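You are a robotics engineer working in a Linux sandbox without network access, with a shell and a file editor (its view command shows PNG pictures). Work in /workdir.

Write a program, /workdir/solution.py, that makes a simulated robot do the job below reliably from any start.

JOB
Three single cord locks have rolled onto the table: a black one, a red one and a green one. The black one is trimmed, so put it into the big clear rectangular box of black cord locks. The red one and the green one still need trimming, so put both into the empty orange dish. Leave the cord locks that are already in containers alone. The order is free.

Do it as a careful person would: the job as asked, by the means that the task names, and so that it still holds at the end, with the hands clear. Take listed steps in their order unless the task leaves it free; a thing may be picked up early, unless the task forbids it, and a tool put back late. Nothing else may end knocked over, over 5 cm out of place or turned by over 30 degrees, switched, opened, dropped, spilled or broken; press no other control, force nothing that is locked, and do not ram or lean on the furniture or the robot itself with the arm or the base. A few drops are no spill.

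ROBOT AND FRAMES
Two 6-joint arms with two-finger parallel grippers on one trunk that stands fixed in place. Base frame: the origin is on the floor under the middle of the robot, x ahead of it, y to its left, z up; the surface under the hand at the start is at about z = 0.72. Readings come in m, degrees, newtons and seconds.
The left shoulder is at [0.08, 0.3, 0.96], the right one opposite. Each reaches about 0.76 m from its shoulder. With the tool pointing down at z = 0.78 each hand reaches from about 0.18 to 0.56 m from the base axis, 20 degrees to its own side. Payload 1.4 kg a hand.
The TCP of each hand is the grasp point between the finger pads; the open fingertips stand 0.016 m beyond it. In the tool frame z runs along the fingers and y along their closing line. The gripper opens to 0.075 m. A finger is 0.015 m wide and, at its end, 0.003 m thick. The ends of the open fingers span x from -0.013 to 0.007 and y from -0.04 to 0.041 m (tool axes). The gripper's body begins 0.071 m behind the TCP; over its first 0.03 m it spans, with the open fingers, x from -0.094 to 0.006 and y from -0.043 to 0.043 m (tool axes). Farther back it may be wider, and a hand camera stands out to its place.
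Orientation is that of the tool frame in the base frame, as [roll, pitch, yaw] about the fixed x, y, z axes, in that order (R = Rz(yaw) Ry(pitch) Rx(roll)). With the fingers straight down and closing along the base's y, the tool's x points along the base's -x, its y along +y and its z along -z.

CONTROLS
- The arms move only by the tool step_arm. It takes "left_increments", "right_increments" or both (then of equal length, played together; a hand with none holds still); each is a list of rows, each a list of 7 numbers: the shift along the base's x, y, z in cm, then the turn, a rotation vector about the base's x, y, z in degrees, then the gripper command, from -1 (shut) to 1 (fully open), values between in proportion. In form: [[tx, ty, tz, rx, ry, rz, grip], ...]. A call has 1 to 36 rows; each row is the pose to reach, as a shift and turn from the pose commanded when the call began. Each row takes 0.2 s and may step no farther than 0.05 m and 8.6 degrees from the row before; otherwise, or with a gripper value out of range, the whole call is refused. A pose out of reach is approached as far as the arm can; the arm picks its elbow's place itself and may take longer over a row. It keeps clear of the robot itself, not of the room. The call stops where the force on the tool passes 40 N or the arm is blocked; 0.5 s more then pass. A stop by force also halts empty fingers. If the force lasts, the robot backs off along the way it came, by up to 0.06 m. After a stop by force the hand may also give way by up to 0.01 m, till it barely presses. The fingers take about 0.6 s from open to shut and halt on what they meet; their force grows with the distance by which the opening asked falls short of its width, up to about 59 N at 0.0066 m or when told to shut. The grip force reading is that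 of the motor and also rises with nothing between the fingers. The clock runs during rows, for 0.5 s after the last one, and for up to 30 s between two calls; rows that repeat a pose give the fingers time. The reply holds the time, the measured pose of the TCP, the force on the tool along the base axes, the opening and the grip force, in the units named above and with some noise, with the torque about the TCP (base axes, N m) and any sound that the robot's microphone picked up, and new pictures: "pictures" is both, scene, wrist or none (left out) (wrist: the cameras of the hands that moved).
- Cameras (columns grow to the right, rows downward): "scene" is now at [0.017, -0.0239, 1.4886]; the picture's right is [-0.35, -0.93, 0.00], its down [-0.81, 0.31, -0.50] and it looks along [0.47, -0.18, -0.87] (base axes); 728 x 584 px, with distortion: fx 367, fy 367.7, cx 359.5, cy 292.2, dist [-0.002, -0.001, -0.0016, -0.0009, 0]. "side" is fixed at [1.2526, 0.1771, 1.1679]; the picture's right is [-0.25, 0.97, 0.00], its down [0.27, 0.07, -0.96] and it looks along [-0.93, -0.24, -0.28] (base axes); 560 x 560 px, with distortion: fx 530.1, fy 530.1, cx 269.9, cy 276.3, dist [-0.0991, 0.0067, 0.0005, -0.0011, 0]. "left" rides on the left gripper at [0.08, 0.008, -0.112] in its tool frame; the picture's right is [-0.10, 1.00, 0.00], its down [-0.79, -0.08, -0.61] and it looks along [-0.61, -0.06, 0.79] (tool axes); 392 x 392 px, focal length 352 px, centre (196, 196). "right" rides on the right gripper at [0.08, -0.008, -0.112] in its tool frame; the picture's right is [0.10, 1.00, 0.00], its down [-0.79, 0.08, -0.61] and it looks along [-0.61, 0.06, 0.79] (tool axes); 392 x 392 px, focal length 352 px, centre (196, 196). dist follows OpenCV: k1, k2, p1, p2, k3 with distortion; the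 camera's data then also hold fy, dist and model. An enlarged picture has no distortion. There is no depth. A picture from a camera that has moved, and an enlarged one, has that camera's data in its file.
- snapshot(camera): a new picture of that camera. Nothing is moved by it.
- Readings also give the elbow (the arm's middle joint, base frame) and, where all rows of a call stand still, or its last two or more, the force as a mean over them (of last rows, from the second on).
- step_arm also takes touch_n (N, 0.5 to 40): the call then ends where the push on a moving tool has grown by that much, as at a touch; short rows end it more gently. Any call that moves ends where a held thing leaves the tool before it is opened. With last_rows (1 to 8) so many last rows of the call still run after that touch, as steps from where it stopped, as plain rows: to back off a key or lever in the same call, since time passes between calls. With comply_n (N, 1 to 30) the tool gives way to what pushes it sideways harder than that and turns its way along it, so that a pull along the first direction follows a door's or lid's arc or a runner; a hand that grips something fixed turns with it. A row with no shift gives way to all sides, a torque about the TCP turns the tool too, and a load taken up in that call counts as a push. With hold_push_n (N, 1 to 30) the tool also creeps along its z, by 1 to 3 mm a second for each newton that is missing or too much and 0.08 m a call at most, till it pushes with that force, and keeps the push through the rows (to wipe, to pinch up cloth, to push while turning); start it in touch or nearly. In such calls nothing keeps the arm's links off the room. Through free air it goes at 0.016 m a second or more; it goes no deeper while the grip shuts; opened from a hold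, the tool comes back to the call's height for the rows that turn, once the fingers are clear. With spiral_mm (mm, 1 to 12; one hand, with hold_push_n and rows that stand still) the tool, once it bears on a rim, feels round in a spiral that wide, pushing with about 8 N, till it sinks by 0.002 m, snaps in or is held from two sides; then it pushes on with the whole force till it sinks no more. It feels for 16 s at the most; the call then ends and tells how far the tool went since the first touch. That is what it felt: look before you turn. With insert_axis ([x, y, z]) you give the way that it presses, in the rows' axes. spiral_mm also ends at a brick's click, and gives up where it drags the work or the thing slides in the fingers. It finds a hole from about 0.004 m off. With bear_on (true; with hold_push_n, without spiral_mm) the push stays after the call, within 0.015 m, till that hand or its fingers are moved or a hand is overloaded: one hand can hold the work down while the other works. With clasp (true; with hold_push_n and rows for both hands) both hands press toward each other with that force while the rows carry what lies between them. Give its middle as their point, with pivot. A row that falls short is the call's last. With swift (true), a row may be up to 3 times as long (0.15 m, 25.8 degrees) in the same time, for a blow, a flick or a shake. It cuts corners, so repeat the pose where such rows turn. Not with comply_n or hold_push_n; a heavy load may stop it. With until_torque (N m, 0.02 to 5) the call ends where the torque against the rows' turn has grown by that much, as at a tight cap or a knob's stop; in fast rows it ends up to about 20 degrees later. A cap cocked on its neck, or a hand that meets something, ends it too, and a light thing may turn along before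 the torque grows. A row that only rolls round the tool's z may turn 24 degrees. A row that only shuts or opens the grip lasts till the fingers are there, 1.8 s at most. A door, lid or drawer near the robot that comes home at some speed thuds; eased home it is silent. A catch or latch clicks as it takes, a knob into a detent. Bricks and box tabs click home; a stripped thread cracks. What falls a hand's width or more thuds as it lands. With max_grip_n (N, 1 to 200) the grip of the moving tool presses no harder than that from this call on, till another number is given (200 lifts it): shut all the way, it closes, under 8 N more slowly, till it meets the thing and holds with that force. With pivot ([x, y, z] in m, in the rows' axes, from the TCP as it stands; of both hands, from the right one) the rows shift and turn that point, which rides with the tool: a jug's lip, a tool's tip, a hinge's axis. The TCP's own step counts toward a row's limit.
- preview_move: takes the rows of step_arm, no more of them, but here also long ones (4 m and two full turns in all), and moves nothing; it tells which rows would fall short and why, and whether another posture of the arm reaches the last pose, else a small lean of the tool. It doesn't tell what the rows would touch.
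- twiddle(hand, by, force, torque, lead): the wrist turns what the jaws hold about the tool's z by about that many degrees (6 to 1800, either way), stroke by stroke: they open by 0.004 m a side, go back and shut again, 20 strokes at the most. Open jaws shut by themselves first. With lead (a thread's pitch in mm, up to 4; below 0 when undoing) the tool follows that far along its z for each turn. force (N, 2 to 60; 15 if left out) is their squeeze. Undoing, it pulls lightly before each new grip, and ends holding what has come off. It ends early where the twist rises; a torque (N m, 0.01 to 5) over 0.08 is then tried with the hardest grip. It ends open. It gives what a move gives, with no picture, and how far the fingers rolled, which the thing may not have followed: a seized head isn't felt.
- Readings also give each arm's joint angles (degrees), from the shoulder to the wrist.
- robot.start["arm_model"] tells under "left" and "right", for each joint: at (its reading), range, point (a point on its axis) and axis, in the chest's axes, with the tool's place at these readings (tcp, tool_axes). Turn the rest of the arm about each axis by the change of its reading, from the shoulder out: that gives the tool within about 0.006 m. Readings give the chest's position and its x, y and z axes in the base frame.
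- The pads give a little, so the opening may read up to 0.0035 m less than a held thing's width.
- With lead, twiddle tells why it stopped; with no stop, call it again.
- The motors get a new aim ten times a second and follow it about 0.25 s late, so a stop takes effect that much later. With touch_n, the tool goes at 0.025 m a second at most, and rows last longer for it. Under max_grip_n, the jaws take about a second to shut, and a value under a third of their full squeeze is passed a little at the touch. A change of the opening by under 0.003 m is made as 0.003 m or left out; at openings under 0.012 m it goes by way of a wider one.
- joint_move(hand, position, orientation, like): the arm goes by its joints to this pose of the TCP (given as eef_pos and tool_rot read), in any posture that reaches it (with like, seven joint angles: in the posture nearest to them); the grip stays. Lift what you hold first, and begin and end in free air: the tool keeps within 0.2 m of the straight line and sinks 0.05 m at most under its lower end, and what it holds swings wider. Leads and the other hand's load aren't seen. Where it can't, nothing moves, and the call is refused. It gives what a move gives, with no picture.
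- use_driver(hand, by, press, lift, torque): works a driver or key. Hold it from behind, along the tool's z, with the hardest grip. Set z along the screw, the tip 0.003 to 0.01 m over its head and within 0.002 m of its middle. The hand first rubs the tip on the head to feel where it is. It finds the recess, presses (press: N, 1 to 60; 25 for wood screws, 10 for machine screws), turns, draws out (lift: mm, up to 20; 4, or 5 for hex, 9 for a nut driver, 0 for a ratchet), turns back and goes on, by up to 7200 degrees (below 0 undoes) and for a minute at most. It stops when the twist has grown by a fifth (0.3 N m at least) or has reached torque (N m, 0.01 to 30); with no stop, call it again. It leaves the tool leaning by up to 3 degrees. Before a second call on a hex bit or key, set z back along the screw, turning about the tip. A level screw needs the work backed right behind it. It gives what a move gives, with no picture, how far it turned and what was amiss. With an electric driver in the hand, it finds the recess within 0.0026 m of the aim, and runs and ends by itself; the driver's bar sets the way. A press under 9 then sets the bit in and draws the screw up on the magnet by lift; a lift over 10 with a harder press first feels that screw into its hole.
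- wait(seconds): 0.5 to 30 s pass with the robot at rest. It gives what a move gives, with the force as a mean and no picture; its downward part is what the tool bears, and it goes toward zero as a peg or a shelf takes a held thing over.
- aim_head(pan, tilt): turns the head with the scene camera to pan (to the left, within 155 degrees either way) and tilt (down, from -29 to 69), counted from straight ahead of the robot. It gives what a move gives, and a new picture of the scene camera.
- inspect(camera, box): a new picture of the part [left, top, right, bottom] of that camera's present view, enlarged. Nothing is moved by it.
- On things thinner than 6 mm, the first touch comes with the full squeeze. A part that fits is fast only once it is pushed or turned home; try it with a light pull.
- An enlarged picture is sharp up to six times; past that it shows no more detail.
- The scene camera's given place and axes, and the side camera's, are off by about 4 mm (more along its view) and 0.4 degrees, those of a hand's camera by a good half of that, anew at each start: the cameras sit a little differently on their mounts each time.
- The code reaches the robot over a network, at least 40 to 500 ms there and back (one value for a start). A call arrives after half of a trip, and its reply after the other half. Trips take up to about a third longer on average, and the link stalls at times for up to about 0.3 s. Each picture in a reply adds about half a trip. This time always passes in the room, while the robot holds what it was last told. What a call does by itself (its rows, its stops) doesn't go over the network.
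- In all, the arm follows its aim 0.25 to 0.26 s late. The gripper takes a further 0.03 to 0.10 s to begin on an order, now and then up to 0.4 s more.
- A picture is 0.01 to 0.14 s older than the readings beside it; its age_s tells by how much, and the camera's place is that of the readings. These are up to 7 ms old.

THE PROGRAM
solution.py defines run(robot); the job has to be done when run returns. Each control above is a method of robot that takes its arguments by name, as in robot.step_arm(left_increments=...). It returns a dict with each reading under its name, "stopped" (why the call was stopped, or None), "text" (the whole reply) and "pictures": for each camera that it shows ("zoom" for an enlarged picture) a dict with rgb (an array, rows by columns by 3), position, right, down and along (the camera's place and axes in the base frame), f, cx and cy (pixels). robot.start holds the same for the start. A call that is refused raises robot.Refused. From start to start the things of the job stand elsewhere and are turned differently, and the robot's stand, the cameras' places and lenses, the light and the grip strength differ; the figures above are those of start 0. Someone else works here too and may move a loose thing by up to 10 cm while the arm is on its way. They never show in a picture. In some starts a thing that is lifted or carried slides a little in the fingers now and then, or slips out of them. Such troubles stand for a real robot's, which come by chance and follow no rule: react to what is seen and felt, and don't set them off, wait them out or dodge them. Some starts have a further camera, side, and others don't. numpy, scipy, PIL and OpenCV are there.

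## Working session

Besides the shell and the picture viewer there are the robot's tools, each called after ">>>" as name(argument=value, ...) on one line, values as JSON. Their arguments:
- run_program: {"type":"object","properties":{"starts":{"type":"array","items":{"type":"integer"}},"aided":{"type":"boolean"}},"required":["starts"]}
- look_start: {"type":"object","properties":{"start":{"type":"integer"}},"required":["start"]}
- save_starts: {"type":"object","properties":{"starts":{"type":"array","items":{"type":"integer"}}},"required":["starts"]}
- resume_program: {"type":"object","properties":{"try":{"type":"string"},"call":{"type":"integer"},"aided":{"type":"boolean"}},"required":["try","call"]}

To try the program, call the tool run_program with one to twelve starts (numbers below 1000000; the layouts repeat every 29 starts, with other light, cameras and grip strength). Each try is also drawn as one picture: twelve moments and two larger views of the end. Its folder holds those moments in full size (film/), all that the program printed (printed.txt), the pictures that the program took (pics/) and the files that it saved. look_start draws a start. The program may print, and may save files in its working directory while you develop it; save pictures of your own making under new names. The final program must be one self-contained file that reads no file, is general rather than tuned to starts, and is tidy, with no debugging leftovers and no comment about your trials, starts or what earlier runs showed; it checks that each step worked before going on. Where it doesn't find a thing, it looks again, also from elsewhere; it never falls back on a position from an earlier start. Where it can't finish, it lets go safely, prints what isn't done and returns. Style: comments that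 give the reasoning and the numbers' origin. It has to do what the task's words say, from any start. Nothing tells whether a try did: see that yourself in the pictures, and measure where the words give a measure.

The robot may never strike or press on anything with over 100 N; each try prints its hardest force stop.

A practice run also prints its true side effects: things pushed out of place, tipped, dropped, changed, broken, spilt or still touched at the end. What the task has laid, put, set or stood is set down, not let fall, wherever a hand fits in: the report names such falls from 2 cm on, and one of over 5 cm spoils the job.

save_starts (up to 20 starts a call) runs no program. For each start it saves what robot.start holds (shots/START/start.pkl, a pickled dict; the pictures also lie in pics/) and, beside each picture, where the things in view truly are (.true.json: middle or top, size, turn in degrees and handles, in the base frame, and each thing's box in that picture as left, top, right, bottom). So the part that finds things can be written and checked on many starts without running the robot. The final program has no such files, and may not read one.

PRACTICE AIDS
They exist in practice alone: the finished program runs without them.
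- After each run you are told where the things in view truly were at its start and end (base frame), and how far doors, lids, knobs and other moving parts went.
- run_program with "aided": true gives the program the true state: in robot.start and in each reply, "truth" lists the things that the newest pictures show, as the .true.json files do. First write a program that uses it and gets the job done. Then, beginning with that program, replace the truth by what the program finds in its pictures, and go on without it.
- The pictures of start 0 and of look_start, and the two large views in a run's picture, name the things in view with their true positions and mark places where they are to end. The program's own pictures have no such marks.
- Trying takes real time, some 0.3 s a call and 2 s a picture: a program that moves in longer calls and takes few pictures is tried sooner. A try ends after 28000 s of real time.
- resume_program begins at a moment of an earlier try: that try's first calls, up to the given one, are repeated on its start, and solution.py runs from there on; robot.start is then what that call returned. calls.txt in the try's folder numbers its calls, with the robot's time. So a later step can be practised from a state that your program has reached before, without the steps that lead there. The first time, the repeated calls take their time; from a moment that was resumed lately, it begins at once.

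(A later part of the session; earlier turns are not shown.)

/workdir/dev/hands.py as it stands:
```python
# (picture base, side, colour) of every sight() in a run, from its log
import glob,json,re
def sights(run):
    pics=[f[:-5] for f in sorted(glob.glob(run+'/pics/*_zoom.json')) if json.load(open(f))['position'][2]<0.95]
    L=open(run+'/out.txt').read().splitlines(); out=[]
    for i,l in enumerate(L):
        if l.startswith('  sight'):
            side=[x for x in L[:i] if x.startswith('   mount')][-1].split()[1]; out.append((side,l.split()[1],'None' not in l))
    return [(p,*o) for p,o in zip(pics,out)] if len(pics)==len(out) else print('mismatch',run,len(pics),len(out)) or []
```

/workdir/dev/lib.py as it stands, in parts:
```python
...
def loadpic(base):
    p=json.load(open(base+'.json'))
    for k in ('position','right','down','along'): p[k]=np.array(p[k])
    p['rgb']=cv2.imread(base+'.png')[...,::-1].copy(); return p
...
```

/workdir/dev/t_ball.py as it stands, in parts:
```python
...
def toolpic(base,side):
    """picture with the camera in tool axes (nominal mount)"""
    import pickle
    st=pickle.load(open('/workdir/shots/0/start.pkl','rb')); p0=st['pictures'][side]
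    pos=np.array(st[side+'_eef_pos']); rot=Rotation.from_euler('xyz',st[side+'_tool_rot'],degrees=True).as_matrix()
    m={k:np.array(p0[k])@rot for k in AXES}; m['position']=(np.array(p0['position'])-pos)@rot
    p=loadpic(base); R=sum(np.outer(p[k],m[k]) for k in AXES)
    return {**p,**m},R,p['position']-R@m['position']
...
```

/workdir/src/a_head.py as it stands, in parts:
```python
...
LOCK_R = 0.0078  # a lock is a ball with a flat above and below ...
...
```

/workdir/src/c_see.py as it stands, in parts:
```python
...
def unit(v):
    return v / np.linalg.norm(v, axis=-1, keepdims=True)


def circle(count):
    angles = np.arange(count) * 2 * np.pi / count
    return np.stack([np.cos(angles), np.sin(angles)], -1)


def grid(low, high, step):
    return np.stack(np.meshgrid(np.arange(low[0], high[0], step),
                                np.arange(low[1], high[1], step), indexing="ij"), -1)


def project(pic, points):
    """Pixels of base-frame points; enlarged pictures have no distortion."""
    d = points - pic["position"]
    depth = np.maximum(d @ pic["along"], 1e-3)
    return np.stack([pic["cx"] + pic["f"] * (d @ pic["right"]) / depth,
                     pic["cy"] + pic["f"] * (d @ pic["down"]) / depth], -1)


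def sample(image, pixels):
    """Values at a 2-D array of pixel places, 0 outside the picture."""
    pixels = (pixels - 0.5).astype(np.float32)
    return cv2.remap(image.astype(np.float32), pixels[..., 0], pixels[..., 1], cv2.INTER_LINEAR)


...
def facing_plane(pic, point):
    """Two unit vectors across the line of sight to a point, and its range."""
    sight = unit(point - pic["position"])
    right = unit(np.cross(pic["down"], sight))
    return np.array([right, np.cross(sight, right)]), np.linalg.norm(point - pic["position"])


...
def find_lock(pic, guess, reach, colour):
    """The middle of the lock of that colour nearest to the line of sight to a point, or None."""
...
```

```bash
cd /workdir && cat src/f_job.py src/z_dev.py dev/build.py
```

```text
# ------------------------------------------------------------------------ job

HEAD_AIMS = ((-5, 57), (20, 50), (-30, 50))  # pan, tilt: the usual one takes in the whole table
ROUNDS = 14  # four are needed when nothing goes amiss


class Job:
    def __init__(self, robot):
        self.robot = robot
        self.arms = [Arm(robot, side) for side in SIDE]
        self.head = self.head_aim = self.room = None
        self.stood = []  # x, y of all that was seen standing on the table
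        self.open = set(COLOURS)  # the locks that are not known to be in place
        self.approach = None  # the arm and the lock of a grasp that has not succeeded
        self.last_over_box = False  # the black lock was lost where it could only fall into the box

    # Looking

    def aim_head(self, aim):
        if aim != self.head_aim:
            self.head = self.robot.aim_head(pan=aim[0], tilt=aim[1])["pictures"]["scene"]
            self.head_aim = aim

    def head_zoom(self, points, margin):
        return enlarge(self.robot, "scene", self.head, self.head["rgb"].shape, points, margin)

    def overview(self):
        (x0, y0), (x1, y1) = TABLE_AREA
        return self.head_zoom(at_height([[x0, y0], [x0, y1], [x1, y0], [x1, y1]], TABLE), 0.0)

    def find_locks(self, pic, zoom, wanted, by_head):
        """Add the wanted locks to the room: each dark spot of a wide picture gets a close look."""
        room = self.room
        for colour in sorted(wanted - {lock.colour for lock in room.locks}):
            spots = [xy for xy in loose_spots(pic, colour) if self.may_be_loose(pic, xy)]
            log("  spots", colour, [xy * 1000 for xy in spots])  # DEV
            for xy in spots[:5]:
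                guess = room.resting(xy)
                close = zoom(guess[None], 0.05)
                middle = find_lock(close, guess, LOCK_R, colour)
                if middle is None:
                    continue
                # Its size tells whether it lies at the table's height.
                sight = middle - close["position"]
                scale = (guess[2] - close["position"][2]) / sight[2]
                log("  close", colour, scale)  # DEV
                if abs(scale - 1) < 0.13:
                    pos = close["position"] + scale * sight
                    room.locks.append(Lock(colour, pos, plunger_azimuth(close, middle, colour), by_head))
                    break

    def may_be_loose(self, pic, xy):
        """Within an arm's reach, and not one of the heap in the box."""
        on_heap = xy + (pic["position"][:2] - xy) * (HEAP - TABLE) / (pic["position"][2] - TABLE)
        in_box = self.room.box.outside(np.array([xy, on_heap])).min() < -BOX_RIM
        return not in_box and min(np.linalg.norm(xy - turret(side)[:2]) for side in SIDE) < 0.76

    def survey(self):
        """Find dish, box and locks afresh, with the arms out of the way."""
        dish = box = None
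        for aim in HEAD_AIMS:
            self.aim_head(aim)
            pic = self.overview()
            dish = find_dish(pic) if dish is None else dish
            box = box or find_box(pic)
            if dish is not None and box:
                break
        else:
            raise Setback("the dish or the box is not to be seen")
        self.room = room = Room(dish, box, [])
        self.stood += [*box.corners(0.02), *(dish + DISH_FLOOR_R * circle(12))]
        room.table = ConvexHull(self.stood)
        wanted = self.open | {"red", "green"}
        # In the wide picture a lock hardly stands out from the dish.
        for view in (self.head_zoom(at_height([dish], TABLE), DISH_R), pic):
            self.find_locks(view, self.head_zoom, wanted, True)
        for aim in HEAD_AIMS[::-1]:
            if len(room.locks) < len(wanted):
                self.aim_head(aim)
                self.find_locks(self.overview(), self.head_zoom, wanted, True)
        self.aim_head(HEAD_AIMS[0])
        self.drop_false_sightings()
        for arm in self.arms:
            if len(room.locks) < len(wanted):
                self.search_from_hand(arm, wanted)
        self.stood += [lock.pos[:2] for lock in room.locks]
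        room.table = ConvexHull(self.stood)
        placed = {lock.colour for lock in room.locks if lock.colour != "black" and room.in_dish(lock.pos)}
        self.open = wanted - placed
        if self.last_over_box and all(lock.colour != "black" for lock in room.locks):
            self.open.discard("black")
        log("survey dish", dish * 1000, "box", box.centre * 1000, np.degrees(np.arctan2(*box.axes[0, ::-1])), [(l.colour, l.pos * 1000, l.plunger) for l in room.locks], self.open)  # DEV

    def containers_moved(self):
        """Someone else may shift the dish or the box while a hand is on its way."""
        room, pic = self.room, self.overview()
        dish, box = find_dish(pic), find_box(pic, room.box)
        log("  now dish", None if dish is None else (dish - room.dish) * 1000, "box", box and (box.centre - room.box.centre) * 1000)  # DEV
        moved = False
        if dish is not None and np.linalg.norm(dish - room.dish) > 0.012:
            for lock in room.locks:
                if room.in_dish(lock.pos):
                    lock.pos = lock.pos + at_height(dish - room.dish, 0)
            room.dish, moved = dish, True
        if box and abs(box.outside(room.box.corners())).max() > 0.012:
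            room.box, moved = box, True
        return moved

    def search_from_hand(self, arm, wanted):
        """Look down from a hand, for locks that a rim hides from the head."""
        for inward in (0, 25, 50):
            azimuth = -SIDE[arm.side] * inward
            pos = turret(arm.side) + 0.3 * in_plane(np.radians(azimuth), 0.0)
            travel(arm, self.room, (pos, attitude(azimuth, -10, 0)[0]))
            pic = self.robot.inspect(camera=arm.side, box=[0, 0, arm.size[1], arm.size[0]])["pictures"]["zoom"]
            self.find_locks(arm.camera(pic), arm.zoom, wanted, False)
            if len(self.room.locks) == len(wanted):
                break
        self.park(arm)

    def sight(self, arm, lock, expected, reach):
        """The lock in tool axes, from the hand's camera; the view also calibrates the arm."""
        pos, rot = arm.pose
        tips = pos + np.array([[0, -arm.gap / 2, TIP], [0, arm.gap / 2, TIP]]) @ rot.T
        pic = arm.zoom(np.vstack([tips, expected + reach * circle(8) @ rot.T[:2]]), 0.016)
        arm.check_mount(pic)
        found = find_lock(arm.camera(pic), expected, reach, lock.colour)
        log("  sight", lock.colour, None if found is None else (found - expected) * 1000)  # DEV
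        if found is None or np.linalg.norm(found - expected) > 1.5 * reach:
            raise Setback(f"the {lock.colour} lock is no longer where it was")
        pos, rot = arm.pose
        in_tool = (found - pos) @ rot
        if lock.by_head:
            arm.sightings.setdefault(lock, []).append((arm.reading, in_tool - arm.mount_error))
            arm.calibrate()
            # Either the arm was off, or someone has moved the lock: only the head can tell.
            if np.linalg.norm(found - expected) > 0.012:
                if find_lock(self.head_zoom(lock.pos[None], 0.05), lock.pos, 0.005, lock.colour) is None:
                    raise Setback(f"the {lock.colour} lock may have been moved")
        log("  in tool", in_tool * 1000, "grip", grip_points(rot) * 1000, "errors", np.degrees(arm.errors[:6]), arm.errors[6:] * 1000, "resid", (arm.pose[0] + arm.pose[1] @ in_tool - lock.pos) * 1000)  # DEV
        return in_tool

    def drop_false_sightings(self):
        """Views of a lock that was moved during an approach would spoil the calibration."""
        if self.approach:
            arm, old = self.approach
            if all(np.linalg.norm(lock.pos - old.pos) > 0.004 for lock in self.room.locks):
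                arm.sightings.pop(old, None)
                arm.calibrate()
        self.approach = None

    # Moving

    def park(self, arm):
        """High and turned outward, where the arm hides nothing from the head."""
        azimuth = 28 * SIDE[arm.side]
        pos = at_height(turret(arm.side) + 0.33 * in_plane(np.radians(azimuth), 0.0), TABLE + 0.2)
        goal = (pos, attitude(azimuth, 0, 0)[0])
        if np.linalg.norm(arm.pose[0] - pos) < 0.04:
            return
        if self.room:
            travel(arm, self.room, goal)
        else:
            raised = (at_height(arm.pose[0], pos[2]), arm.pose[1])
            arm.follow(np.vstack([arm.line(arm.pose, raised), arm.line(raised, goal)]), 0.025)

    def hover(self, arm, lock):
        """Plan a grasp and go to where its approach begins, unless the hand is about there."""
        grasp = plan_grasp(arm, self.room, lock)
        log(" grasp", arm.side, show(arm, self.room, grasp, lock))  # DEV
        if grasp.pos is None:
            raise Setback(f"no room or reach to grasp the {lock.colour} lock")
        goal = (grasp.pos - BACK_OFF * grasp.rot[:, 2], grasp.rot)
        if np.linalg.norm(arm.pose[0] - goal[0]) > 0.04 or dot(arm.pose[1], goal[1]).sum() < 2.9:  # 18 degrees
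            travel(arm, self.room, goal)
        return grasp

    def pick(self, arm, lock):
        """Take a lock; gives the grasp and the lock's place in tool axes."""
        self.approach = (arm, lock)
        arm.set_gap(OPEN_GAP)
        self.hover(arm, lock)
        in_tool = self.sight(arm, lock, lock.pos, 0.05)
        target = arm.pose[0] + arm.pose[1] @ in_tool
        if not lock.by_head:
            lock.pos = target
        self.containers_moved()
        grasp = self.hover(arm, lock)  # anew, now that the arm's true reach is known
        arm.go(target - grasp.rot @ (grip_points(grasp.rot) + 0.03 * UP), grasp.rot)
        in_tool = self.sight(arm, lock, target, 0.012)
        pos, rot = arm.pose
        arm.creep(grip_points(rot) + 0.012 * UP, pos + rot @ in_tool, 0.003, 0.016)
        touched = False
        for tries_left in (3, 2, 1, 0):
            in_tool = self.sight(arm, lock, target, 0.012)
            pos, rot = arm.pose
            target, grip = pos + rot @ in_tool, grip_points(rot)
            miss = rot @ (in_tool - grip)
            log("  miss", miss * 1000, touched)  # DEV
            # At the ball's height the pads reach 5 mm or more to either side.
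            if np.linalg.norm(miss[:2]) < 0.0025 and miss[2] > (-0.003 if touched else -0.0012):
                break
            if not tries_left:
                if np.linalg.norm(miss) > 0.0045:  # the pads' edges would flip it away
                    raise Setback(f"the fingers do not get round the {lock.colour} lock")
                break
            touched = arm.lower(grip, target, 0.0012)
        arm.set_gap(0.0)
        if not arm.holds:
            raise Setback(f"the fingers missed the {lock.colour} lock")
        self.approach = None
        return Plan(0.0, pos, rot, target), in_tool * [1, 0, 1]

    def carry(self, arm, lock, plan, above):
        """Bring the held lock to that height above its place."""
        travel(arm, self.room, arm.at_ease(plan.pos + above * UP, plan.rot), lock, carrying=True)
        if not arm.holds:
            raise Setback(f"the {lock.colour} lock slipped out")

    def set_down(self, arm, plan, grip):
        """Lower the lock from above its place till it bears, and let go."""
        arm.lower(grip, plan.spot, 0.004)
        pos, rot = arm.pose
        log("  down by", (pos + rot @ grip - plan.spot) * 1000)  # DEV
        if (pos + rot @ grip - plan.spot)[2] > 0.015:
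            raise Setback("the hand met something on its way down")
        arm.set_gap(RELEASE_GAP)

    def to_dish(self, arm, lock, grasp, grip):
        self.containers_moved()
        for _ in range(3):
            plan = plan_dish(arm, self.room, lock, grasp, grip)
            log(" dish", show(arm, self.room, plan, lock))  # DEV
            if plan.pos is None:
                raise Setback("no room or reach in the dish")
            self.carry(arm, lock, plan, 0.05)
            if not self.containers_moved():
                return self.set_down(arm, plan, grip)
        raise Setback("the dish does not stay put")

    def to_box(self, arm, lock, grasp, grip):
        self.containers_moved()
        for _ in range(3):
            plan = plan_box(arm, self.room, grip)
            log(" box", show(arm, self.room, plan, lock, RELEASE_GAP))  # DEV
            if plan.pos is None:
                raise Setback("no room or reach in the box")
            try:
                self.carry(arm, lock, plan, BOX_TOP + 0.035 - plan.spot[2])
            finally:
                self.last_over_box = self.room.box.outside(arm.pose[0]) < 0
            if not self.containers_moved():
                arm.go(plan.pos + 0.035 * UP, plan.rot)
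                self.set_down(arm, plan, grip)
                return self.open.discard("black")
        raise Setback("the box does not stay put")

    def to_table(self, arm, lock, grasp, grip):
        self.containers_moved()
        taker = self.arms[1 - self.arms.index(arm)]
        plan = plan_relay(arm, taker, self.room, lock, grasp, grip)
        log(" relay", show(arm, self.room, plan, lock))  # DEV
        if plan.pos is None:
            raise Setback("no free spot that both arms reach")
        self.carry(arm, lock, plan, 0.03)
        self.set_down(arm, plan, grip)

    # Deciding

    def options(self, lock, grasps):
        """Each way to take a lock on toward its place, as (cost, arm, delivery)."""
        room = self.room
        if lock.colour == "black":
            nominal = grip_points(attitude(0, 20, 0)[0])
            boxes = [plan_box(arm, room, nominal).cost for arm in self.arms]
        for i, (arm, grasp) in enumerate(zip(self.arms, grasps)):
            if grasp.pos is None:
                continue
            grip = grip_points(grasp.rot)
            if lock.colour != "black":
                yield grasp.cost + plan_dish(arm, room, lock, grasp, grip).cost, arm, self.to_dish
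                continue
            yield grasp.cost + boxes[i], arm, self.to_box
            if boxes[1 - i] < boxes[i]:
                relay = plan_relay(arm, self.arms[1 - i], room, lock, grasp, grip)
                yield grasp.cost + relay.cost + boxes[1 - i], arm, self.to_table

    def choose(self):
        """The lock that is easiest to grasp comes next: each one gone leaves more room for the rest."""
        waiting = [(lock, [plan_grasp(arm, self.room, lock) for arm in self.arms])
                   for lock in self.room.locks if lock.colour in self.open]
        for lock, grasps in sorted(waiting, key=lambda entry: cheapest(entry[1]).cost):
            options = sorted(self.options(lock, grasps), key=lambda option: option[0])
            log("options", lock.colour, [(round(float(c), 1), a.side, d.__name__) for c, a, d in options])  # DEV
            if options and np.isfinite(options[0][0]):
                return lock, *options[0][1:]
        raise Setback("no lock is both seen and within reach")

    def move_one(self):
        lock, arm, deliver = self.choose()
        grasp, grip = self.pick(arm, lock)
        try:
            deliver(arm, lock, grasp, grip)
        except Setback:
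            if arm.holds:
                self.carry(arm, lock, grasp, 0.03)
                self.set_down(arm, grasp, grip)
            raise

    def clear_hands(self):
        for arm in self.arms:
            if arm.holds:
                arm.lower(TIP * UP, at_height(arm.pose[0] + TIP * arm.pose[1][:, 2], TABLE), 0.01)
            if arm.grip < -0.9:
                arm.set_gap(RELEASE_GAP)
            self.park(arm)


def run(robot):
    job = Job(robot)
    for rounds_left in range(ROUNDS, -1, -1):
        try:
            job.clear_hands()
            job.survey()
            if not job.open or not rounds_left:
                break
            job.move_one()
        except (Setback, robot.Refused) as setback:
            print("Setback:", setback)
    if job.open:
        print("Not done: the", " and the ".join(sorted(job.open)), "cord lock could not be put in place.")
    else:
        print("Done: the black cord lock is in the box, the red and the green one are in the dish.")


import sys, pickle, time, traceback
np.set_printoptions(suppress=True, linewidth=220, precision=1, floatmode='fixed')
def log(*a):
    print(*[str(x).replace('array(','').replace(')','').replace('np.float64(','') for x in a], flush=True)
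def show(arm, room, plan, lock, gap=OPEN_GAP):
    if plan.pos is None: return 'none'
    i = np.abs(ATTITUDES - plan.rot).sum((1, 2)).argmin()
    q, b = arm.joints(plan.pos, plan.rot)
    return 'cost %.1f spot %s az %.0f lean %.0f incl %.0f beyond %.1f clear %.1f q %s' % (plan.cost, plan.spot * 1000, AZIMUTH[i], LEAN[i], INCLINE[i], b * 1000, 1000 * room.clearance(arm, q[None], gap, lock)[0], np.degrees(q).round())
_run = run
ROUNDS = 8
def run(robot):
    out = sys.stdout
    sys.stdout = open('out.txt', 'w')
    try:
        _run(robot)
    except Exception:
        traceback.print_exc(file=sys.stdout)
    sys.stdout.flush(); sys.stdout = out
    print(''.join(l for l in open('out.txt') if l.startswith(('Setback', 'Done', 'Not done', 'Traceback')))[-400:])
import sys,glob
def source(dev):
    s=''.join(open(f).read() if i==0 else '\n'+open(f).read() for i,f in enumerate(sorted(glob.glob('/workdir/src/[a-y]_*.py'))))
    if dev: return s+open('/workdir/src/z_dev.py').read()
    return ''.join(l for l in s.splitlines(True) if not l.rstrip().endswith('# DEV'))
if __name__=='__main__':
    open('/workdir/solution.py','w').write(source('final' not in sys.argv))
```

```bash
cd /workdir && ls runs | tail -20; cat dev/lg.sh dev/ctx.sh dev/ed.py; dev/lg.sh runs/021_start1 170 | head -70
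```

```text
011_start5
012_start5
013_start5
014_start5
015_start5
016_start5
017_start5
018_start0
018_start1
018_start21
018_start9
019_start0
019_start1
019_start14
019_start28
020_start1
021_start1
021_start17
021_start18
021_start27
#!/bin/bash
# compact log
grep -v "   step\|spots\|close\|   go \|mount\|known box\|now dish \[-\?[02].0 *-\?[02].0\] box \[0.0 0.0\]\|  travel\|  sight [a-z]* \[" $1/out.txt | sed -e 's/ q \[.*//' -e 's/errors \[/e[/' -e 's/  */ /g' -e "s/[(']//g" | cut -c1-${2:-170}
#!/bin/bash
# context before the k-th match: run pattern lines [k]
n=$(grep -n "$2" runs/$1/out.txt | sed -n "${4:-1}p" | cut -d: -f1)
head -$n runs/$1/out.txt | grep -v "mount\|known\|now dish\|spots\|close" | tail -$3 | sed 's/errors.*//;s/  */ /g;s/, / /g;s/step joints [a-z]* /   J/;s/step [a-z]* //' | cut -c1-${5:-150}
def rep(f, old, new, n=1):
    p='/workdir/src/'+f; s=open(p).read()
    assert s.count(old)>=1, ('missing', f, old[:60])
    assert n==0 or s.count(old)==n, ('count', s.count(old), old[:60])
    open(p,'w').write(s.replace(old,new))
def cut(f, start, end, new):
    """replace from start up to (not including) end; end None = to the file's end"""
    p='/workdir/src/'+f; s=open(p).read()
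    i=s.index(start); j=len(s) if end is None else s.index(end,i+1)
    open(p,'w').write(s[:i]+new+s[j:])
survey dish [376.0 -84.0] box [ 731.0 -109.0] 6.000000000000001 [black, [657.1, 185.5, 726.4], 192.0, green, [458.4, 149.8, 726.4], 228.0, red, [568.5, 208.8, 726.4], 296
options green [1.3, right, to_dish, 1.5, left, to_dish]
 grasp right cost 0.7 spot [458.4 149.8 726.4] az 45 lean 30 incl 0 beyond -20.7 clear 34.1
 in tool [-19.1 22.1 77.3] grip [ 1.4 0.0 12.7] e[-0.1 -0.3 -1.0 -4.6 -0.1 0.0] [26.0 -3.8 0.1] resid [-0.1 0.3 0.1]
 grasp right cost 0.5 spot [458.4 149.8 726.4] az 45 lean 30 incl 0 beyond -34.4 clear 34.1
 in tool [-2.4 0.3 41.4] grip [ 1.4 0.0 12.7] e[ 0.0 -0.3 -0.7 -4.8 -1.2 0.7] [23.7 -1.8 -1.1] resid [-0.2 -0.4 0.6]
 in tool [ 0.1 -2.0 26.9] grip [ 1.4 0.0 12.8] e[ 0.2 -0.7 -0.9 -4.0 -3.3 1.6] [18.4 0.9 1.9] resid [ 1.4 -0.5 0.4]
 miss [ 7.6 3.8 -11.1] False
 in tool [4.2 0.7 8.9] grip [ 1.6 0.0 13.1] e[ 0.3 -1.0 -1.0 -3.5 -4.2 1.2] [16.5 3.6 4.1] resid [-1.3 -2.1 2.3]
 miss [-3.7 -2.3 2.7] False
 in tool [ 1.0 1.1 15.1] grip [ 1.8 0.0 13.4] e[ 0.2 -1.1 -0.9 -3.5 -3.5 1.0] [17.8 2.7 4.2] resid [-2.5 -0.2 1.3]
 miss [ 0.4 1.8 -1.3] False
 in tool [-2.8 0.7 18.9] grip [ 1.7 0.0 13.3] e[ 0.1 -1.1 -0.9 -3.4 -3.1 1.2] [18.0 1.1 4.2] resid [ 1.3 3.0 -0.8]
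 miss [ 4.4 5.0 -2.9] False
Setback: the fingers do not get round the green lock
survey dish [376.0 -84.0] box [ 733.0 -109.0] 6.5 [black, [657.1, 185.5, 726.4], 192.0, green, [458.4, 149.8, 726.4], 228.0, red, [568.5, 208.8, 726.4], 296.0] {green, re
options green [1.2, right, to_dish, 1.5, left, to_dish]
 grasp right cost 0.5 spot [458.4 149.8 726.4] az 45 lean 30 incl 0 beyond -33.2 clear 34.0
 in tool [ 3.6 -3.6 86.3] grip [ 1.4 0.0 12.7] e[ 0.1 -1.1 -0.9 -3.4 -3.2 1.1] [18.0 1.0 4.4] resid [-0.3 0.5 -0.1]
 grasp right cost 0.4 spot [458.4 149.8 726.4] az 45 lean 30 incl 0 beyond -33.1 clear 34.0
 in tool [-0.1 -0.3 41.2] grip [ 1.4 0.0 12.7] e[ 0.3 -1.4 -1.3 -2.9 -4.3 0.1] [15.8 4.3 7.8] resid [ 1.2 -1.1 -0.1]
 in tool [ 1.0 0.3 27.0] grip [ 1.6 0.0 13.0] e[ 0.3 -1.5 -1.4 -2.6 -4.6 0.0] [15.1 4.9 9.0] resid [ 1.5 0.0 -0.4]
 miss [ 5.3 5.3 -11.7] False
 in tool [4.3 0.2 9.7] grip [ 1.6 0.0 13.1] e[ 0.3 -1.5 -1.4 -2.7 -4.2 0.0] [15.8 4.4 8.6] resid [-1.5 -1.5 1.2]
 miss [-3.0 -2.8 1.5] False
 in tool [ 1.6 0.0 13.7] grip [ 1.5 0.0 13.0] e[ 0.2 -1.4 -1.3 -2.7 -3.9 0.3] [16.4 3.7 8.0] resid [-2.0 -0.7 1.2]
 miss [ 0.2 0.2 -0.7] False
Setback: the fingers missed the green lock
survey dish [376.0 -84.0] box [ 734.0 -109.0] 6.5 [black, [657.1, 185.5, 726.4], 192.0, green, [471.0, 160.1, 726.4], 220.0, red, [568.4, 208.8, 726.4], 296.0] {green, re
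options green [1.3, right, to_dish, 1.5, left, to_dish]
 grasp right cost 0.7 spot [471.0 160.1 726.4] az 45 lean 35 incl 0 beyond -37.7 clear 29.0
 in tool [ 5.5 -1.1 85.8] grip [ 1.7 0.0 12.7] e[ 0.1 -1.1 -1.1 -3.2 -3.2 1.0] [17.6 0.8 4.8] resid [-0.2 0.7 -0.4]
 grasp right cost 0.6 spot [471.0 160.1 726.4] az 45 lean 35 incl 0 beyond -37.1 clear 29.0
 in tool [ 0.4 -1.2 40.2] grip [ 1.7 0.0 12.8] e[ 0.3 -1.7 -1.3 -2.3 -4.5 -0.3] [14.1 4.1 9.7] resid [ 1.1 -1.4 0.5]
 in tool [ 2.5 0.4 26.8] grip [ 2.0 0.0 13.2] e[ 0.4 -1.7 -1.4 -2.2 -4.8 -0.4] [13.9 4.8 10.5] resid [ 1.4 -0.2 -0.3]
 miss [ 5.2 5.2 -11.3] False
 in tool [ 3.6 1.7 13.0] grip [ 2.1 0.0 13.3] e[ 0.2 -1.6 -1.1 -2.4 -4.0 -0.3] [14.5 2.7 8.9] resid [-0.3 2.4 -0.2]
 miss [-2.2 0.2 -0.8] False
 now dish None box [0.0 0.0]
 dish cost 0.5 spot [360.4 -99.6 730.4] az 45 lean 35 incl 0 beyond -291.2 clear 22.7
 down by [-0.4 -0.5 0.6]
survey dish [376.0 -84.0] box [ 733.0 -109.0] 6.5 [green, [363.2, -95.6, 730.4], 220.0, black, [657.1, 185.5, 726.4], 192.0, red, [568.4, 208.8, 726.4], 296.0] {red, blac
options red [1.8, left, to_dish, 17.3, right, to_dish]
 grasp left cost 0.3 spot [568.4 208.8 726.4] az -45 lean 15 incl 0 beyond -36.0 clear 54.8
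 in tool [ 2.0 0.1 87.4] grip [ 0.4 0.0 11.9] e[-0.0 0.2 0.2 0.4 -0.2 -0.1] [-5.5 0.9 0.3] resid [ 0.2 -0.0 -0.3]
 grasp left cost 0.1 spot [568.4 208.8 726.4] az -45 lean 15 incl 0 beyond -30.4 clear 54.8
 in tool [-0.3 0.8 37.4] grip [ 0.4 0.0 11.9] e[-0.0 0.0 0.2 0.1 -1.0 -0.1] [-2.0 2.8 -0.4] resid [-0.6 0.6 1.1]
 in tool [ 0.9 2.5 24.7] grip [ 0.5 0.0 12.2] e[-0.0 -0.1 0.3 0.1 -0.5 0.0] [-1.7 0.0 -0.9] resid [-0.9 1.6 1.8]
 miss [ 3.5 -0.3 -12.4] False
 in tool [-1.0 2.2 14.8] grip [ 0.5 0.0 12.2] e[-0.1 -0.2 0.4 0.7 0.4 0.2] [-5.5 -3.4 -0.6] resid [0.2 2.5 1.3]
 miss [ 3.0 0.1 -2.5] True
 in tool [-1.0 -1.1 13.3] grip [ 0.4 0.0 11.9] e[-0.1 -0.2 0.3 0.4 1.0 0.0] [-3.9 -5.7 -0.2] resid [-0.3 1.5 0.5]
 miss [ 0.4 -1.9 -1.2] False
 dish cost 1.3 spot [391.6 -68.4 730.4] az -135 lean 15 incl 0 beyond -40.3 clear 19.4
 down by [-0.6 2.6 -0.1]
Setback: row 1 steps farther than a row can; nothing moved
Setback: row 1 steps farther than a row can; nothing moved
Setback: row 1 steps farther than a row can; nothing moved
Setback: row 1 steps farther than a row can; nothing moved
Setback: row 1 steps farther than a row can; nothing moved
Not done: the black and the red cord lock could not be put in place.
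```

```bash
cd /workdir && cat dev/t_fit.py dev/hp.py dev/lib.py; ls runs/021_start1 runs/021_start1/pics | head -30
```

```text
import sys,os; sys.path.insert(0,'/workdir/dev')
from t_ball import *
from hands import sights
if os.path.exists('/tmp/fit.py') and os.environ.get('ALT'): exec(open('/tmp/fit.py').read())
ims=[]
for a in sys.argv[1:]:
    run,lo,hi=(a.split(':')+['0','99'])[:3]
    for base,side,col,ok in sights('/workdir/runs/'+run)[int(lo):int(hi)]:
        p=loadpic(base); _,R,pos=toolpic(base,side)
        b=None
        for z,reach in ((0.022,0.025),(0.09,0.05)):
            if b is None and (z>0.05 or p['f']>700): b=find_lock(p,pos+R@[0,0,z],reach,col)
        if b is None: print(base,'none'); continue
        pl,d=facing_plane(p,b); im=sample(p['rgb'],project(p,b+grid((-1.7,-1.7),(1.7,1.7),1/44).transpose(1,0,2)@pl*LOCK_R))
        im=np.clip((im/255)**0.7*290,0,255).astype(np.uint8)[...,::-1].copy()
        for q in circle(24)*44+74.8: cv2.circle(im,(int(round(q[0])),int(round(q[1]))),1,(255,0,255),-1)
        cv2.putText(im,base[-8:-5]+' z%.1f'%(b[2]*1000),(2,12),0,0.45,(255,255,255)); ims.append(im)
ims+=[0*ims[0]]*(-len(ims)%10)
cv2.imwrite('/tmp/a.png',np.vstack([np.hstack(ims[i:i+10]) for i in range(0,len(ims),10)]))
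# list hand-camera zooms of a run
import sys,glob,json
for f in sorted(glob.glob(sys.argv[1]+'/pics/*_zoom.json')):
    if json.load(open(f))['position'][2]<1.3: print(f[:-5]+'.png')
import numpy as np,cv2,pickle,json
from scipy.spatial.transform import Rotation as Rot
def proj(p,X):
    d=np.asarray(X,float)-p['position']; z=d@p['along']
    x=(d@p['right'])/z; y=(d@p['down'])/z
    if 'dist' in p:
        k1,k2,p1,p2,k3=p['dist']; r2=x*x+y*y; s=1+k1*r2+k2*r2*r2+k3*r2**3
        x,y=x*s+2*p1*x*y+p2*(r2+2*x*x), y*s+p1*(r2+2*y*y)+2*p2*x*y
    return np.stack([p['cx']+p['f']*x, p['cy']+p.get('fy',p['f'])*y],-1)
def ray(p,uv):
    uv=np.asarray(uv,float)
    d=p['along']+((uv[...,0:1]-p['cx'])/p['f'])*p['right']+((uv[...,1:2]-p['cy'])/p.get('fy',p['f']))*p['down']
    return d/np.linalg.norm(d,axis=-1,keepdims=True)
def onz(p,uv,z):
    d=ray(p,uv); return p['position']+d*((z-p['position'][2])/d[...,2:3])
def pose(o,h):
    return np.array(o[h+'_eef_pos']),Rot.from_euler('xyz',o[h+'_tool_rot'],degrees=True).as_matrix()
def loadpic(base):
    p=json.load(open(base+'.json'))
    for k in ('position','right','down','along'): p[k]=np.array(p[k])
    p['rgb']=cv2.imread(base+'.png')[...,::-1].copy(); return p
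def ortho(p,O,a,b,ra,rb,px):
    A,B=np.meshgrid(np.arange(ra[0],ra[1],px),np.arange(rb[0],rb[1],px))
    uv=proj(p,np.asarray(O)+A[...,None]*np.asarray(a)+B[...,None]*np.asarray(b)).astype(np.float32)
    return cv2.remap(p['rgb'],uv[...,0],uv[...,1],cv2.INTER_LINEAR)
runs/021_start1:
calls.txt
film
film.png
out.txt
pics
printed.txt
solution.py

runs/021_start1/pics:
000_left.json
000_left.png
000_right.json
000_right.png
000_scene.json
000_scene.png
000_side.json
000_side.png
004_scene.json
004_scene.png
005_zoom.json
005_zoom.png
006_zoom.json
006_zoom.png
007_zoom.json
007_zoom.png
008_zoom.json
008_zoom.png
009_zoom.json
009_zoom.png
```

```bash
cd /workdir && cat dev/hands.py dev/t_ball.py | head -60; cat > dev/t_res.py <<'E'
# for each approach: ball positions in the reading frame, split into range / lateral residuals
import sys,os; sys.path.insert(0,'/workdir/dev')
from t_ball import *
from hands import sights
if os.path.exists('/tmp/fit.py') and os.environ.get('ALT'): exec(open('/tmp/fit.py').read())
np.set_printoptions(precision=1,suppress=True,floatmode='fixed')
for run in sys.argv[1:]:
    ref=None
    for base,side,col,ok in sights('/workdir/runs/'+run):
        p=loadpic(base); _,R,pos=toolpic(base,side)
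        b=None
        for z,reach in ((0.022,0.025),(0.09,0.05)):
            if b is None and (z>0.05 or p['f']>700): b=find_lock(p,pos+R@[0,0,z],reach,col)
        if b is None: continue
        t=(b-pos)@R
        if t[2]>0.06 or ref is None: 
            ref=None; print(); print(run,side,col,'lean %.0f'%np.degrees(np.arccos(-R[2,2])),end=' ')
            if t[2]>0.06: ref='far'; continue
        if isinstance(ref,str) or ref is None: ref=b
        pl,d=facing_plane(p,b); s=unit(b-p['position'])
        print('| z%.0f r%.1f %s'%(t[2]*1000,(b-ref)@s*1000,(pl@(b-ref))*1000),end=' ')
E
python3 dev/t_res.py 021_start1 021_start17 021_start18 021_start27 019_start1 019_start0 019_start14 019_start28
```

```text
# (picture base, side, colour) of every sight() in a run, from its log
import glob,json,re
def sights(run):
    pics=[f[:-5] for f in sorted(glob.glob(run+'/pics/*_zoom.json')) if json.load(open(f))['position'][2]<0.95]
    L=open(run+'/out.txt').read().splitlines(); out=[]
    for i,l in enumerate(L):
        if l.startswith('  sight'):
            side=[x for x in L[:i] if x.startswith('   mount')][-1].split()[1]; out.append((side,l.split()[1],'None' not in l))
    return [(p,*o) for p,o in zip(pics,out)] if len(pics)==len(out) else print('mismatch',run,len(pics),len(out)) or []
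import sys; sys.path.insert(0,'/workdir/dev')
from build import source
from lib import loadpic
exec(source(True))
def toolpic(base,side):
    """picture with the camera in tool axes (nominal mount)"""
    import pickle
    st=pickle.load(open('/workdir/shots/0/start.pkl','rb')); p0=st['pictures'][side]
    pos=np.array(st[side+'_eef_pos']); rot=Rotation.from_euler('xyz',st[side+'_tool_rot'],degrees=True).as_matrix()
    m={k:np.array(p0[k])@rot for k in AXES}; m['position']=(np.array(p0['position'])-pos)@rot
    p=loadpic(base); R=sum(np.outer(p[k],m[k]) for k in AXES)
    return {**p,**m},R,p['position']-R@m['position']
if __name__=='__main__':
    ims=[]
    for a in sys.argv[1:]:
        base,side,col=a.split(','); p,R,pos=toolpic(base,side)
        e=find_fingertips(p,0.03); 
        if e is not None: p['position']=p['position']+e
        b=find_lock(p,np.array([0,0,0.012]),0.03,col)
        print(a,'f',round(p['f']),'mount',None if e is None else e*1000,'ball',None if b is None else b*1000)
        S=2; im=cv2.resize(np.clip((p['rgb']/255)**0.7*290,0,255).astype(np.uint8)[...,::-1],None,fx=S,fy=S,interpolation=cv2.INTER_CUBIC)
        pts=[]
        if b is not None:
            pl,d=facing_plane(p,b); pts+=list(project(p,b+LOCK_R*circle(30)@pl))
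        for sg in (-1,1):
            o=np.array([[7.0, 4.6, 0], [5.0, 3.3, 16], [4.6, 0.5, 16], [-5.6, 0.5, 16], [-11.7, 0.5, 7.5]])/1000; o[:,1]=sg*(o[:,1]+0.015)
            c=project(p,o); pts+=[u+(v-u)*t for u,v in zip(c,c[1:]) for t in (0,.25,.5,.75)]
        for q in pts: cv2.circle(im,tuple(int(x) for x in q*S),1,(255,0,255),-1)
        ims.append(im[200:620])
    cv2.imwrite('/tmp/a.png',np.vstack([np.hstack(ims[i:i+2]) for i in range(0,len(ims),2)]))

021_start1 right green lean 30 | z41 r0.0 [0.0 0.0] | z28 r1.8 [-3.6 -1.1] | z10 r-3.7 [-4.7 -1.5] | z16 r-3.0 [-1.2 -1.6] | z19 r2.1 [-1.4 -1.1] 
021_start1 right green lean 35 | z42 r0.0 [0.0 0.0] | z28 r0.2 [-0.8 -0.6] | z15 r0.9 [-0.5 -1.2] | z19 r1.2 [ 1.0 -0.8] 
021_start1 right green lean 40 | z41 r0.0 [0.0 0.0] | z28 r0.7 [-0.8 -1.0] | z14 r1.7 [ 1.8 -1.1] 
021_start1 left red lean 15 | z45 r0.0 [0.0 0.0] | z33 r-1.3 [ 0.7 -0.4] | z23 r-1.9 [ 3.3 -0.8] | z22 r-1.9 [ 2.3 -1.4] 
021_start17 left green lean 25 | z40 r0.0 [0.0 0.0] | z23 r-1.3 [-0.9 -0.5] | z12 r-1.0 [-1.1  0.7] 
021_start17 left black lean 33 | z42 r0.0 [0.0 0.0] | z28 r-0.3 [-1.0 -0.7] | z15 r-0.9 [-1.2 -1.1] 
021_start17 left red lean 2 | z37 r0.0 [0.0 0.0] | z22 r0.5 [-0.1 -0.3] | z11 r1.1 [-0.9 -0.6] 
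021_start18 left red lean 1 | z35 r0.0 [0.0 0.0] | z27 r0.1 [-0.7 -0.2] | z16 r3.5 [-1.8 -0.3] | z13 r2.8 [-2.0 -0.1] 
021_start18 left black lean 43 | z44 r0.0 [0.0 0.0] | z29 r0.7 [1.2 0.3] | z16 r4.2 [1.1 1.7] 
021_start18 left black lean 43 | z44 r0.0 [0.0 0.0] | z30 r1.2 [0.4 2.2] | z13 r-0.9 [0.4 1.8] | z18 r-3.5 [3.6 0.3] | z19 r-3.2 [3.5 0.3] 
021_start18 left black lean 42 | z43 r0.0 [0.0 0.0] | z27 r-3.3 [1.1 0.2] | z19 r-2.2 [1.4 0.5] | z18 r0.3 [-0.4  1.8] | z16 r0.3 [1.0 2.2] 
021_start18 left black lean 42 | z42 r0.0 [0.0 0.0] | z27 r0.8 [0.1 0.7] | z16 r1.5 [-0.2  0.5] | z14 r0.9 [-0.4  1.1] | z12 r0.2 [0.1 0.9] 
021_start18 right black lean 44 | z46 r0.0 [0.0 0.0] | z31 r-1.0 [ 1.3 -0.8] | z18 r-1.1 [1.8 0.2] 
021_start18 left green lean 23 | z47 r0.0 [0.0 0.0] | z32 r3.3 [ 1.7 -1.6] | z16 r3.0 [ 2.8 -1.2] 
021_start27 left red lean 15 | z37 r0.0 [0.0 0.0] | z30 r2.2 [ 0.6 -1.2] | z14 r0.5 [-0.5  0.2] 
021_start27 left green lean 45 | z42 r0.0 [0.0 0.0] | z28 r-0.1 [ 2.9 -0.6] | z16 r-0.5 [ 3.5 -0.8] 
021_start27 left black lean 46 | z42 r0.0 [0.0 0.0] | z33 r1.4 [-2.9  0.6] | z17 r1.9 [-3.6  0.0] 
021_start27 right black lean 25 | z43 r0.0 [0.0 0.0] | z34 r1.0 [0.3 0.9] | z21 r4.4 [0.6 2.6] | z19 r4.1 [-0.0  2.5] 
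019_start1 right green lean 30 | z42 r0.0 [0.0 0.0] | z27 r0.6 [-4.1 -1.2] | z10 r-4.7 [-5.0 -1.7] 
019_start1 left red lean 15 | z42 r0.0 [0.0 0.0] | z30 r-0.8 [ 2.2 -1.2] | z18 r-1.8 [ 2.2 -0.7] | z19 r-1.3 [1.2 0.3] 
019_start1 left black lean 35 | z45 r0.0 [0.0 0.0] | z35 r1.3 [0.7 0.5] | z20 r-0.7 [0.5 0.6] 
019_start1 right black lean 26 | z39 r0.0 [0.0 0.0] | z27 r0.7 [-0.1 -1.0] | z16 r2.5 [-0.7 -0.7] | z19 r2.9 [-0.8 -0.9] | z22 r1.3 [-1.3 -0.5] 
019_start1 right black lean 30 | z40 r0.0 [0.0 0.0] | z26 r0.1 [-1.1 -0.9] | z14 r0.3 [-2.1 -1.4] 
019_start0 left green lean 30 | z43 r0.0 [0.0 0.0] | z28 r0.1 [-0.0 -0.4] | z15 r-0.8 [-0.0 -0.0] 
019_start0 right red lean 25 | z44 r0.0 [0.0 0.0] | z28 r0.3 [ 0.1 -0.1] | z16 r0.2 [ 0.4 -0.1] 
019_start0 left black lean 44 | z36 r0.0 [0.0 0.0] | z28 r-0.2 [ 0.6 -0.2] | z15 r0.5 [-0.0 -0.0] 
019_start0 right black lean 25 | z45 r0.0 [0.0 0.0] | z30 r2.0 [0.2 0.4] | z17 r1.9 [0.0 0.4] | z16 r2.0 [0.1 0.6] 
019_start14 left red lean 15 | z34 r0.0 [0.0 0.0] | z26 r2.5 [0.7 0.5] | z16 r3.8 [0.4 0.8] | z10 r0.1 [0.4 0.8] 
019_start14 left green lean 21 | z51 r0.0 [0.0 0.0] | z28 r1.1 [ 0.6 -1.1] | z8 r-8.9 [ 1.1 -1.1] 
019_start14 left black lean 49 | z42 r0.0 [0.0 0.0] | z27 r0.9 [0.1 0.6] | z12 r1.8 [-0.4  1.6] 
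019_start28 left green lean 1 | z44 r0.0 [0.0 0.0] | z31 r0.1 [-0.1 -0.6] | z15 r-5.4 [-0.1 -0.5] 
019_start28 left red lean 21 | z44 r0.0 [0.0 0.0] | z30 r-0.7 [-0.6 -0.3] | z18 r-1.2 [-1.5  0.1] 
019_start28 left black lean 46 | z44 r0.0 [0.0 0.0] | z32 r0.6 [-0.4  0.1] | z18 r0.7 [-0.9  0.2] 
```

```bash
cd /workdir && cat > dev/t_fit2.py <<'E'
import sys,os; sys.path.insert(0,'/workdir/dev')
from t_ball import *
from hands import sights
if os.path.exists('/tmp/fit.py') and os.environ.get('ALT'): exec(open('/tmp/fit.py').read())
ims=[]
for a in sys.argv[1:]:
    run,lo,hi=(a.split(':')+['0','99'])[:3]
    for base,side,col,ok in sights('/workdir/runs/'+run)[int(lo):int(hi)]:
        p=loadpic(base); _,R,pos=toolpic(base,side)
        b=None
        for z,reach in ((0.022,0.025),(0.09,0.05)):
            if b is None and (z>0.05 or p['f']>700): b=find_lock(p,pos+R@[0,0,z],reach,col)
        if b is None: print(base,'none'); continue
        pl,d=facing_plane(p,b); im=sample(p['rgb'],project(p,b+grid((-1.7,-1.7),(1.7,1.7),1/88).transpose(1,0,2)@pl*LOCK_R))
        im=np.clip((im/255)**0.7*290,0,255).astype(np.uint8)[...,::-1].copy()
        for q in circle(24)*88+149.6: cv2.circle(im,(int(round(q[0])),int(round(q[1]))),1,(255,0,255),-1)
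        cv2.putText(im,base[-8:-5]+' z%.1f'%(((b-pos)@R)[2]*1000),(2,12),0,0.45,(255,255,255)); ims.append(im)
ims+=[0*ims[0]]*(-len(ims)%4)
cv2.imwrite('/tmp/a.png',np.vstack([np.hstack(ims[i:i+4]) for i in range(0,len(ims),4)]))
E
python3 dev/t_fit2.py 019_start14:7:9 019_start28:2:4 021_start1:2:4 021_start18:2:4
```

```text
(no output)
```

View /tmp/a.png

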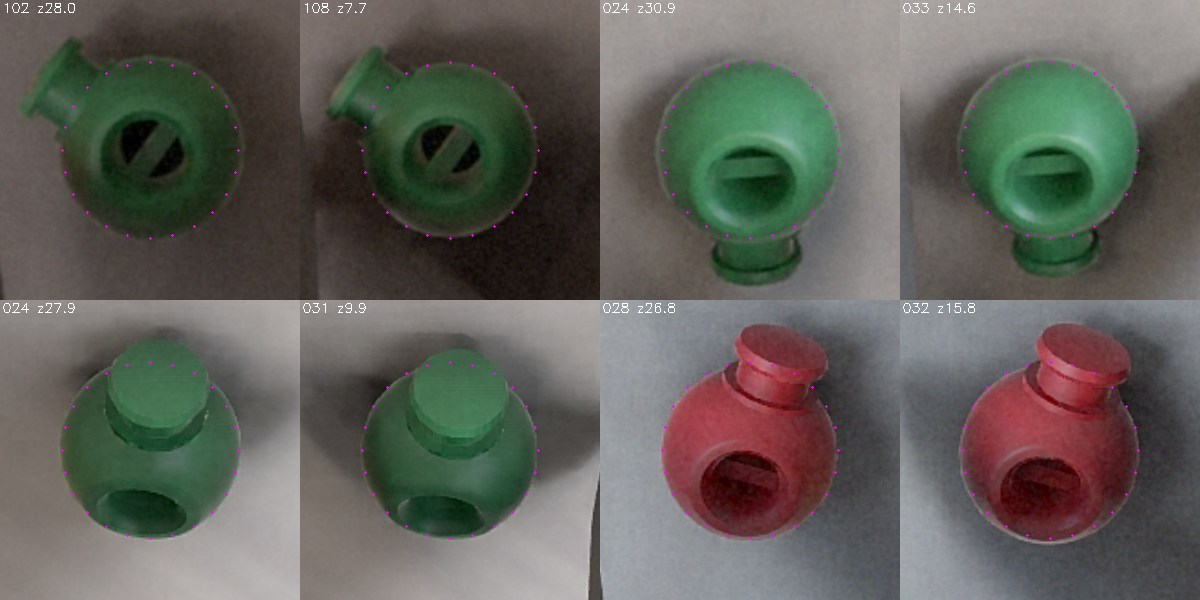

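```bash
cd /workdir && python3 - <<'E'
import json,glob
for s in (1,14):
    f=glob.glob(f'shots/{s}/pics/*scene.true.json')[0]
    d=json.load(open(f))
    L=d if isinstance(d,list) else d.get('things',d)
    for t in L:
        if 'lock' in json.dumps(t)[:120] : print(json.dumps(t)[:260])
E
grep "mount right" runs/021_start1/out.txt | head -12 | tr '\n' ' '
```

```text
{"name": "cord lock", "centre": [0.658, 0.189, 0.726], "size": [0.016, 0.016, 0.013], "yaw": -170.0, "tilt": 0, "foot_top_z": [0.72, 0.733], "box": [261, 281, 267, 287]}
{"name": "cord lock", "centre": [0.569, 0.212, 0.726], "size": [0.016, 0.016, 0.013], "yaw": -62.0, "tilt": 0, "foot_top_z": [0.72, 0.733], "box": [248, 310, 256, 317]}
{"name": "cord lock", "centre": [0.459, 0.152, 0.726], "size": [0.016, 0.016, 0.013], "yaw": -134.0, "tilt": 0, "foot_top_z": [0.72, 0.733], "box": [271, 348, 278, 356]}
{"name": "green cord lock plunger", "centre": [0.454, 0.147, 0.726], "moves": "slides", "axis": [0.69, 0.72, 0.0], "now": -0.0, "shut_open": [0.0, 0.003]}
{"name": "black cord lock plunger", "centre": [0.651, 0.188, 0.726], "moves": "slides", "axis": [0.98, 0.17, 0.0], "now": -0.0, "shut_open": [0.0, 0.003]}
{"name": "cord lock", "centre": [0.737, 0.209, 0.726], "size": [0.016, 0.016, 0.013], "yaw": 66.0, "tilt": 0, "foot_top_z": [0.72, 0.733]}
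{"name": "cord lock", "centre": [0.585, 0.235, 0.726], "size": [0.016, 0.016, 0.013], "yaw": 136.0, "tilt": 0, "foot_top_z": [0.72, 0.733]}
{"name": "cord lock", "centre": [0.443, 0.057, 0.726], "size": [0.016, 0.016, 0.013], "yaw": 115.0, "tilt": 0, "foot_top_z": [0.72, 0.733], "box": [398, 271, 404, 276]}
{"name": "red cord lock plunger", "centre": [0.58, 0.24, 0.726], "moves": "slides", "axis": [0.73, -0.69, 0.0], "now": -0.0, "shut_open": [0.0, 0.003]}
   mount right [-3.3  0.1  1.1]    mount right [-2.6  0.0 -0.4]    mount right [-2.3  0.0 -1.0]    mount right [-2.3  0.0 -1.0]    mount right [-2.4 -0.1 -1.0]    mount right [-2.4 -0.1 -1.0]    mount right [-2.4 -0.1 -1.0]    mount right [-2.3  0.0 -0.8]    mount right [-2.3  0.0 -1.0]    mount right [-2.3  0.0 -1.0]    mount right [-2.4 -0.1 -0.9]    mount right [-2.1 -0.0 -1.5] 
```

```bash
cd /workdir && cat > dev/t_polar.py <<'E'
import sys,os; sys.path.insert(0,'/workdir/dev')
from t_ball import *
from hands import sights
ims=[]
for a in sys.argv[1:]:
    run,lo,hi=(a.split(':')+['0','99'])[:3]
    for base,side,col,ok in sights('/workdir/runs/'+run)[int(lo):int(hi)]:
        p=loadpic(base); _,R,pos=toolpic(base,side)
        b=None
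        for z,reach in ((0.022,0.025),(0.09,0.05)):
            if b is None and (z>0.05 or p['f']>700): b=find_lock(p,pos+R@[0,0,z],reach,col)
        if b is None: continue
        pl,d=facing_plane(p,b); r=np.linspace(1.2,0.8,81)
        im=sample(p['rgb'],project(p,b+(r[:,None,None]*circle(560))@pl*LOCK_R))
        im=cv2.blur(im,(9,1))
        im=np.clip((im/im.max())**0.6*255,0,255).astype(np.uint8)[...,::-1].copy()
        im[40,::14]=(255,0,255)
        cv2.putText(im,base[-8:-5]+' z%.1f'%(((b-pos)@R)[2]*1000),(2,12),0,0.45,(255,255,255)); ims.append(im)
ims+=[0*ims[0]]*(-len(ims)%2)
cv2.imwrite('/tmp/a.png',np.vstack([np.hstack(ims[i:i+2]) for i in range(0,len(ims),2)]))
E
python3 dev/t_polar.py 019_start14:7:9 019_start28:2:4 021_start1:2:4 021_start1:9:11 021_start18:2:4 021_start18:7:9 021_start27:14:16 021_start17:6:8 019_start0:6:8
```

```text
(no output)
```

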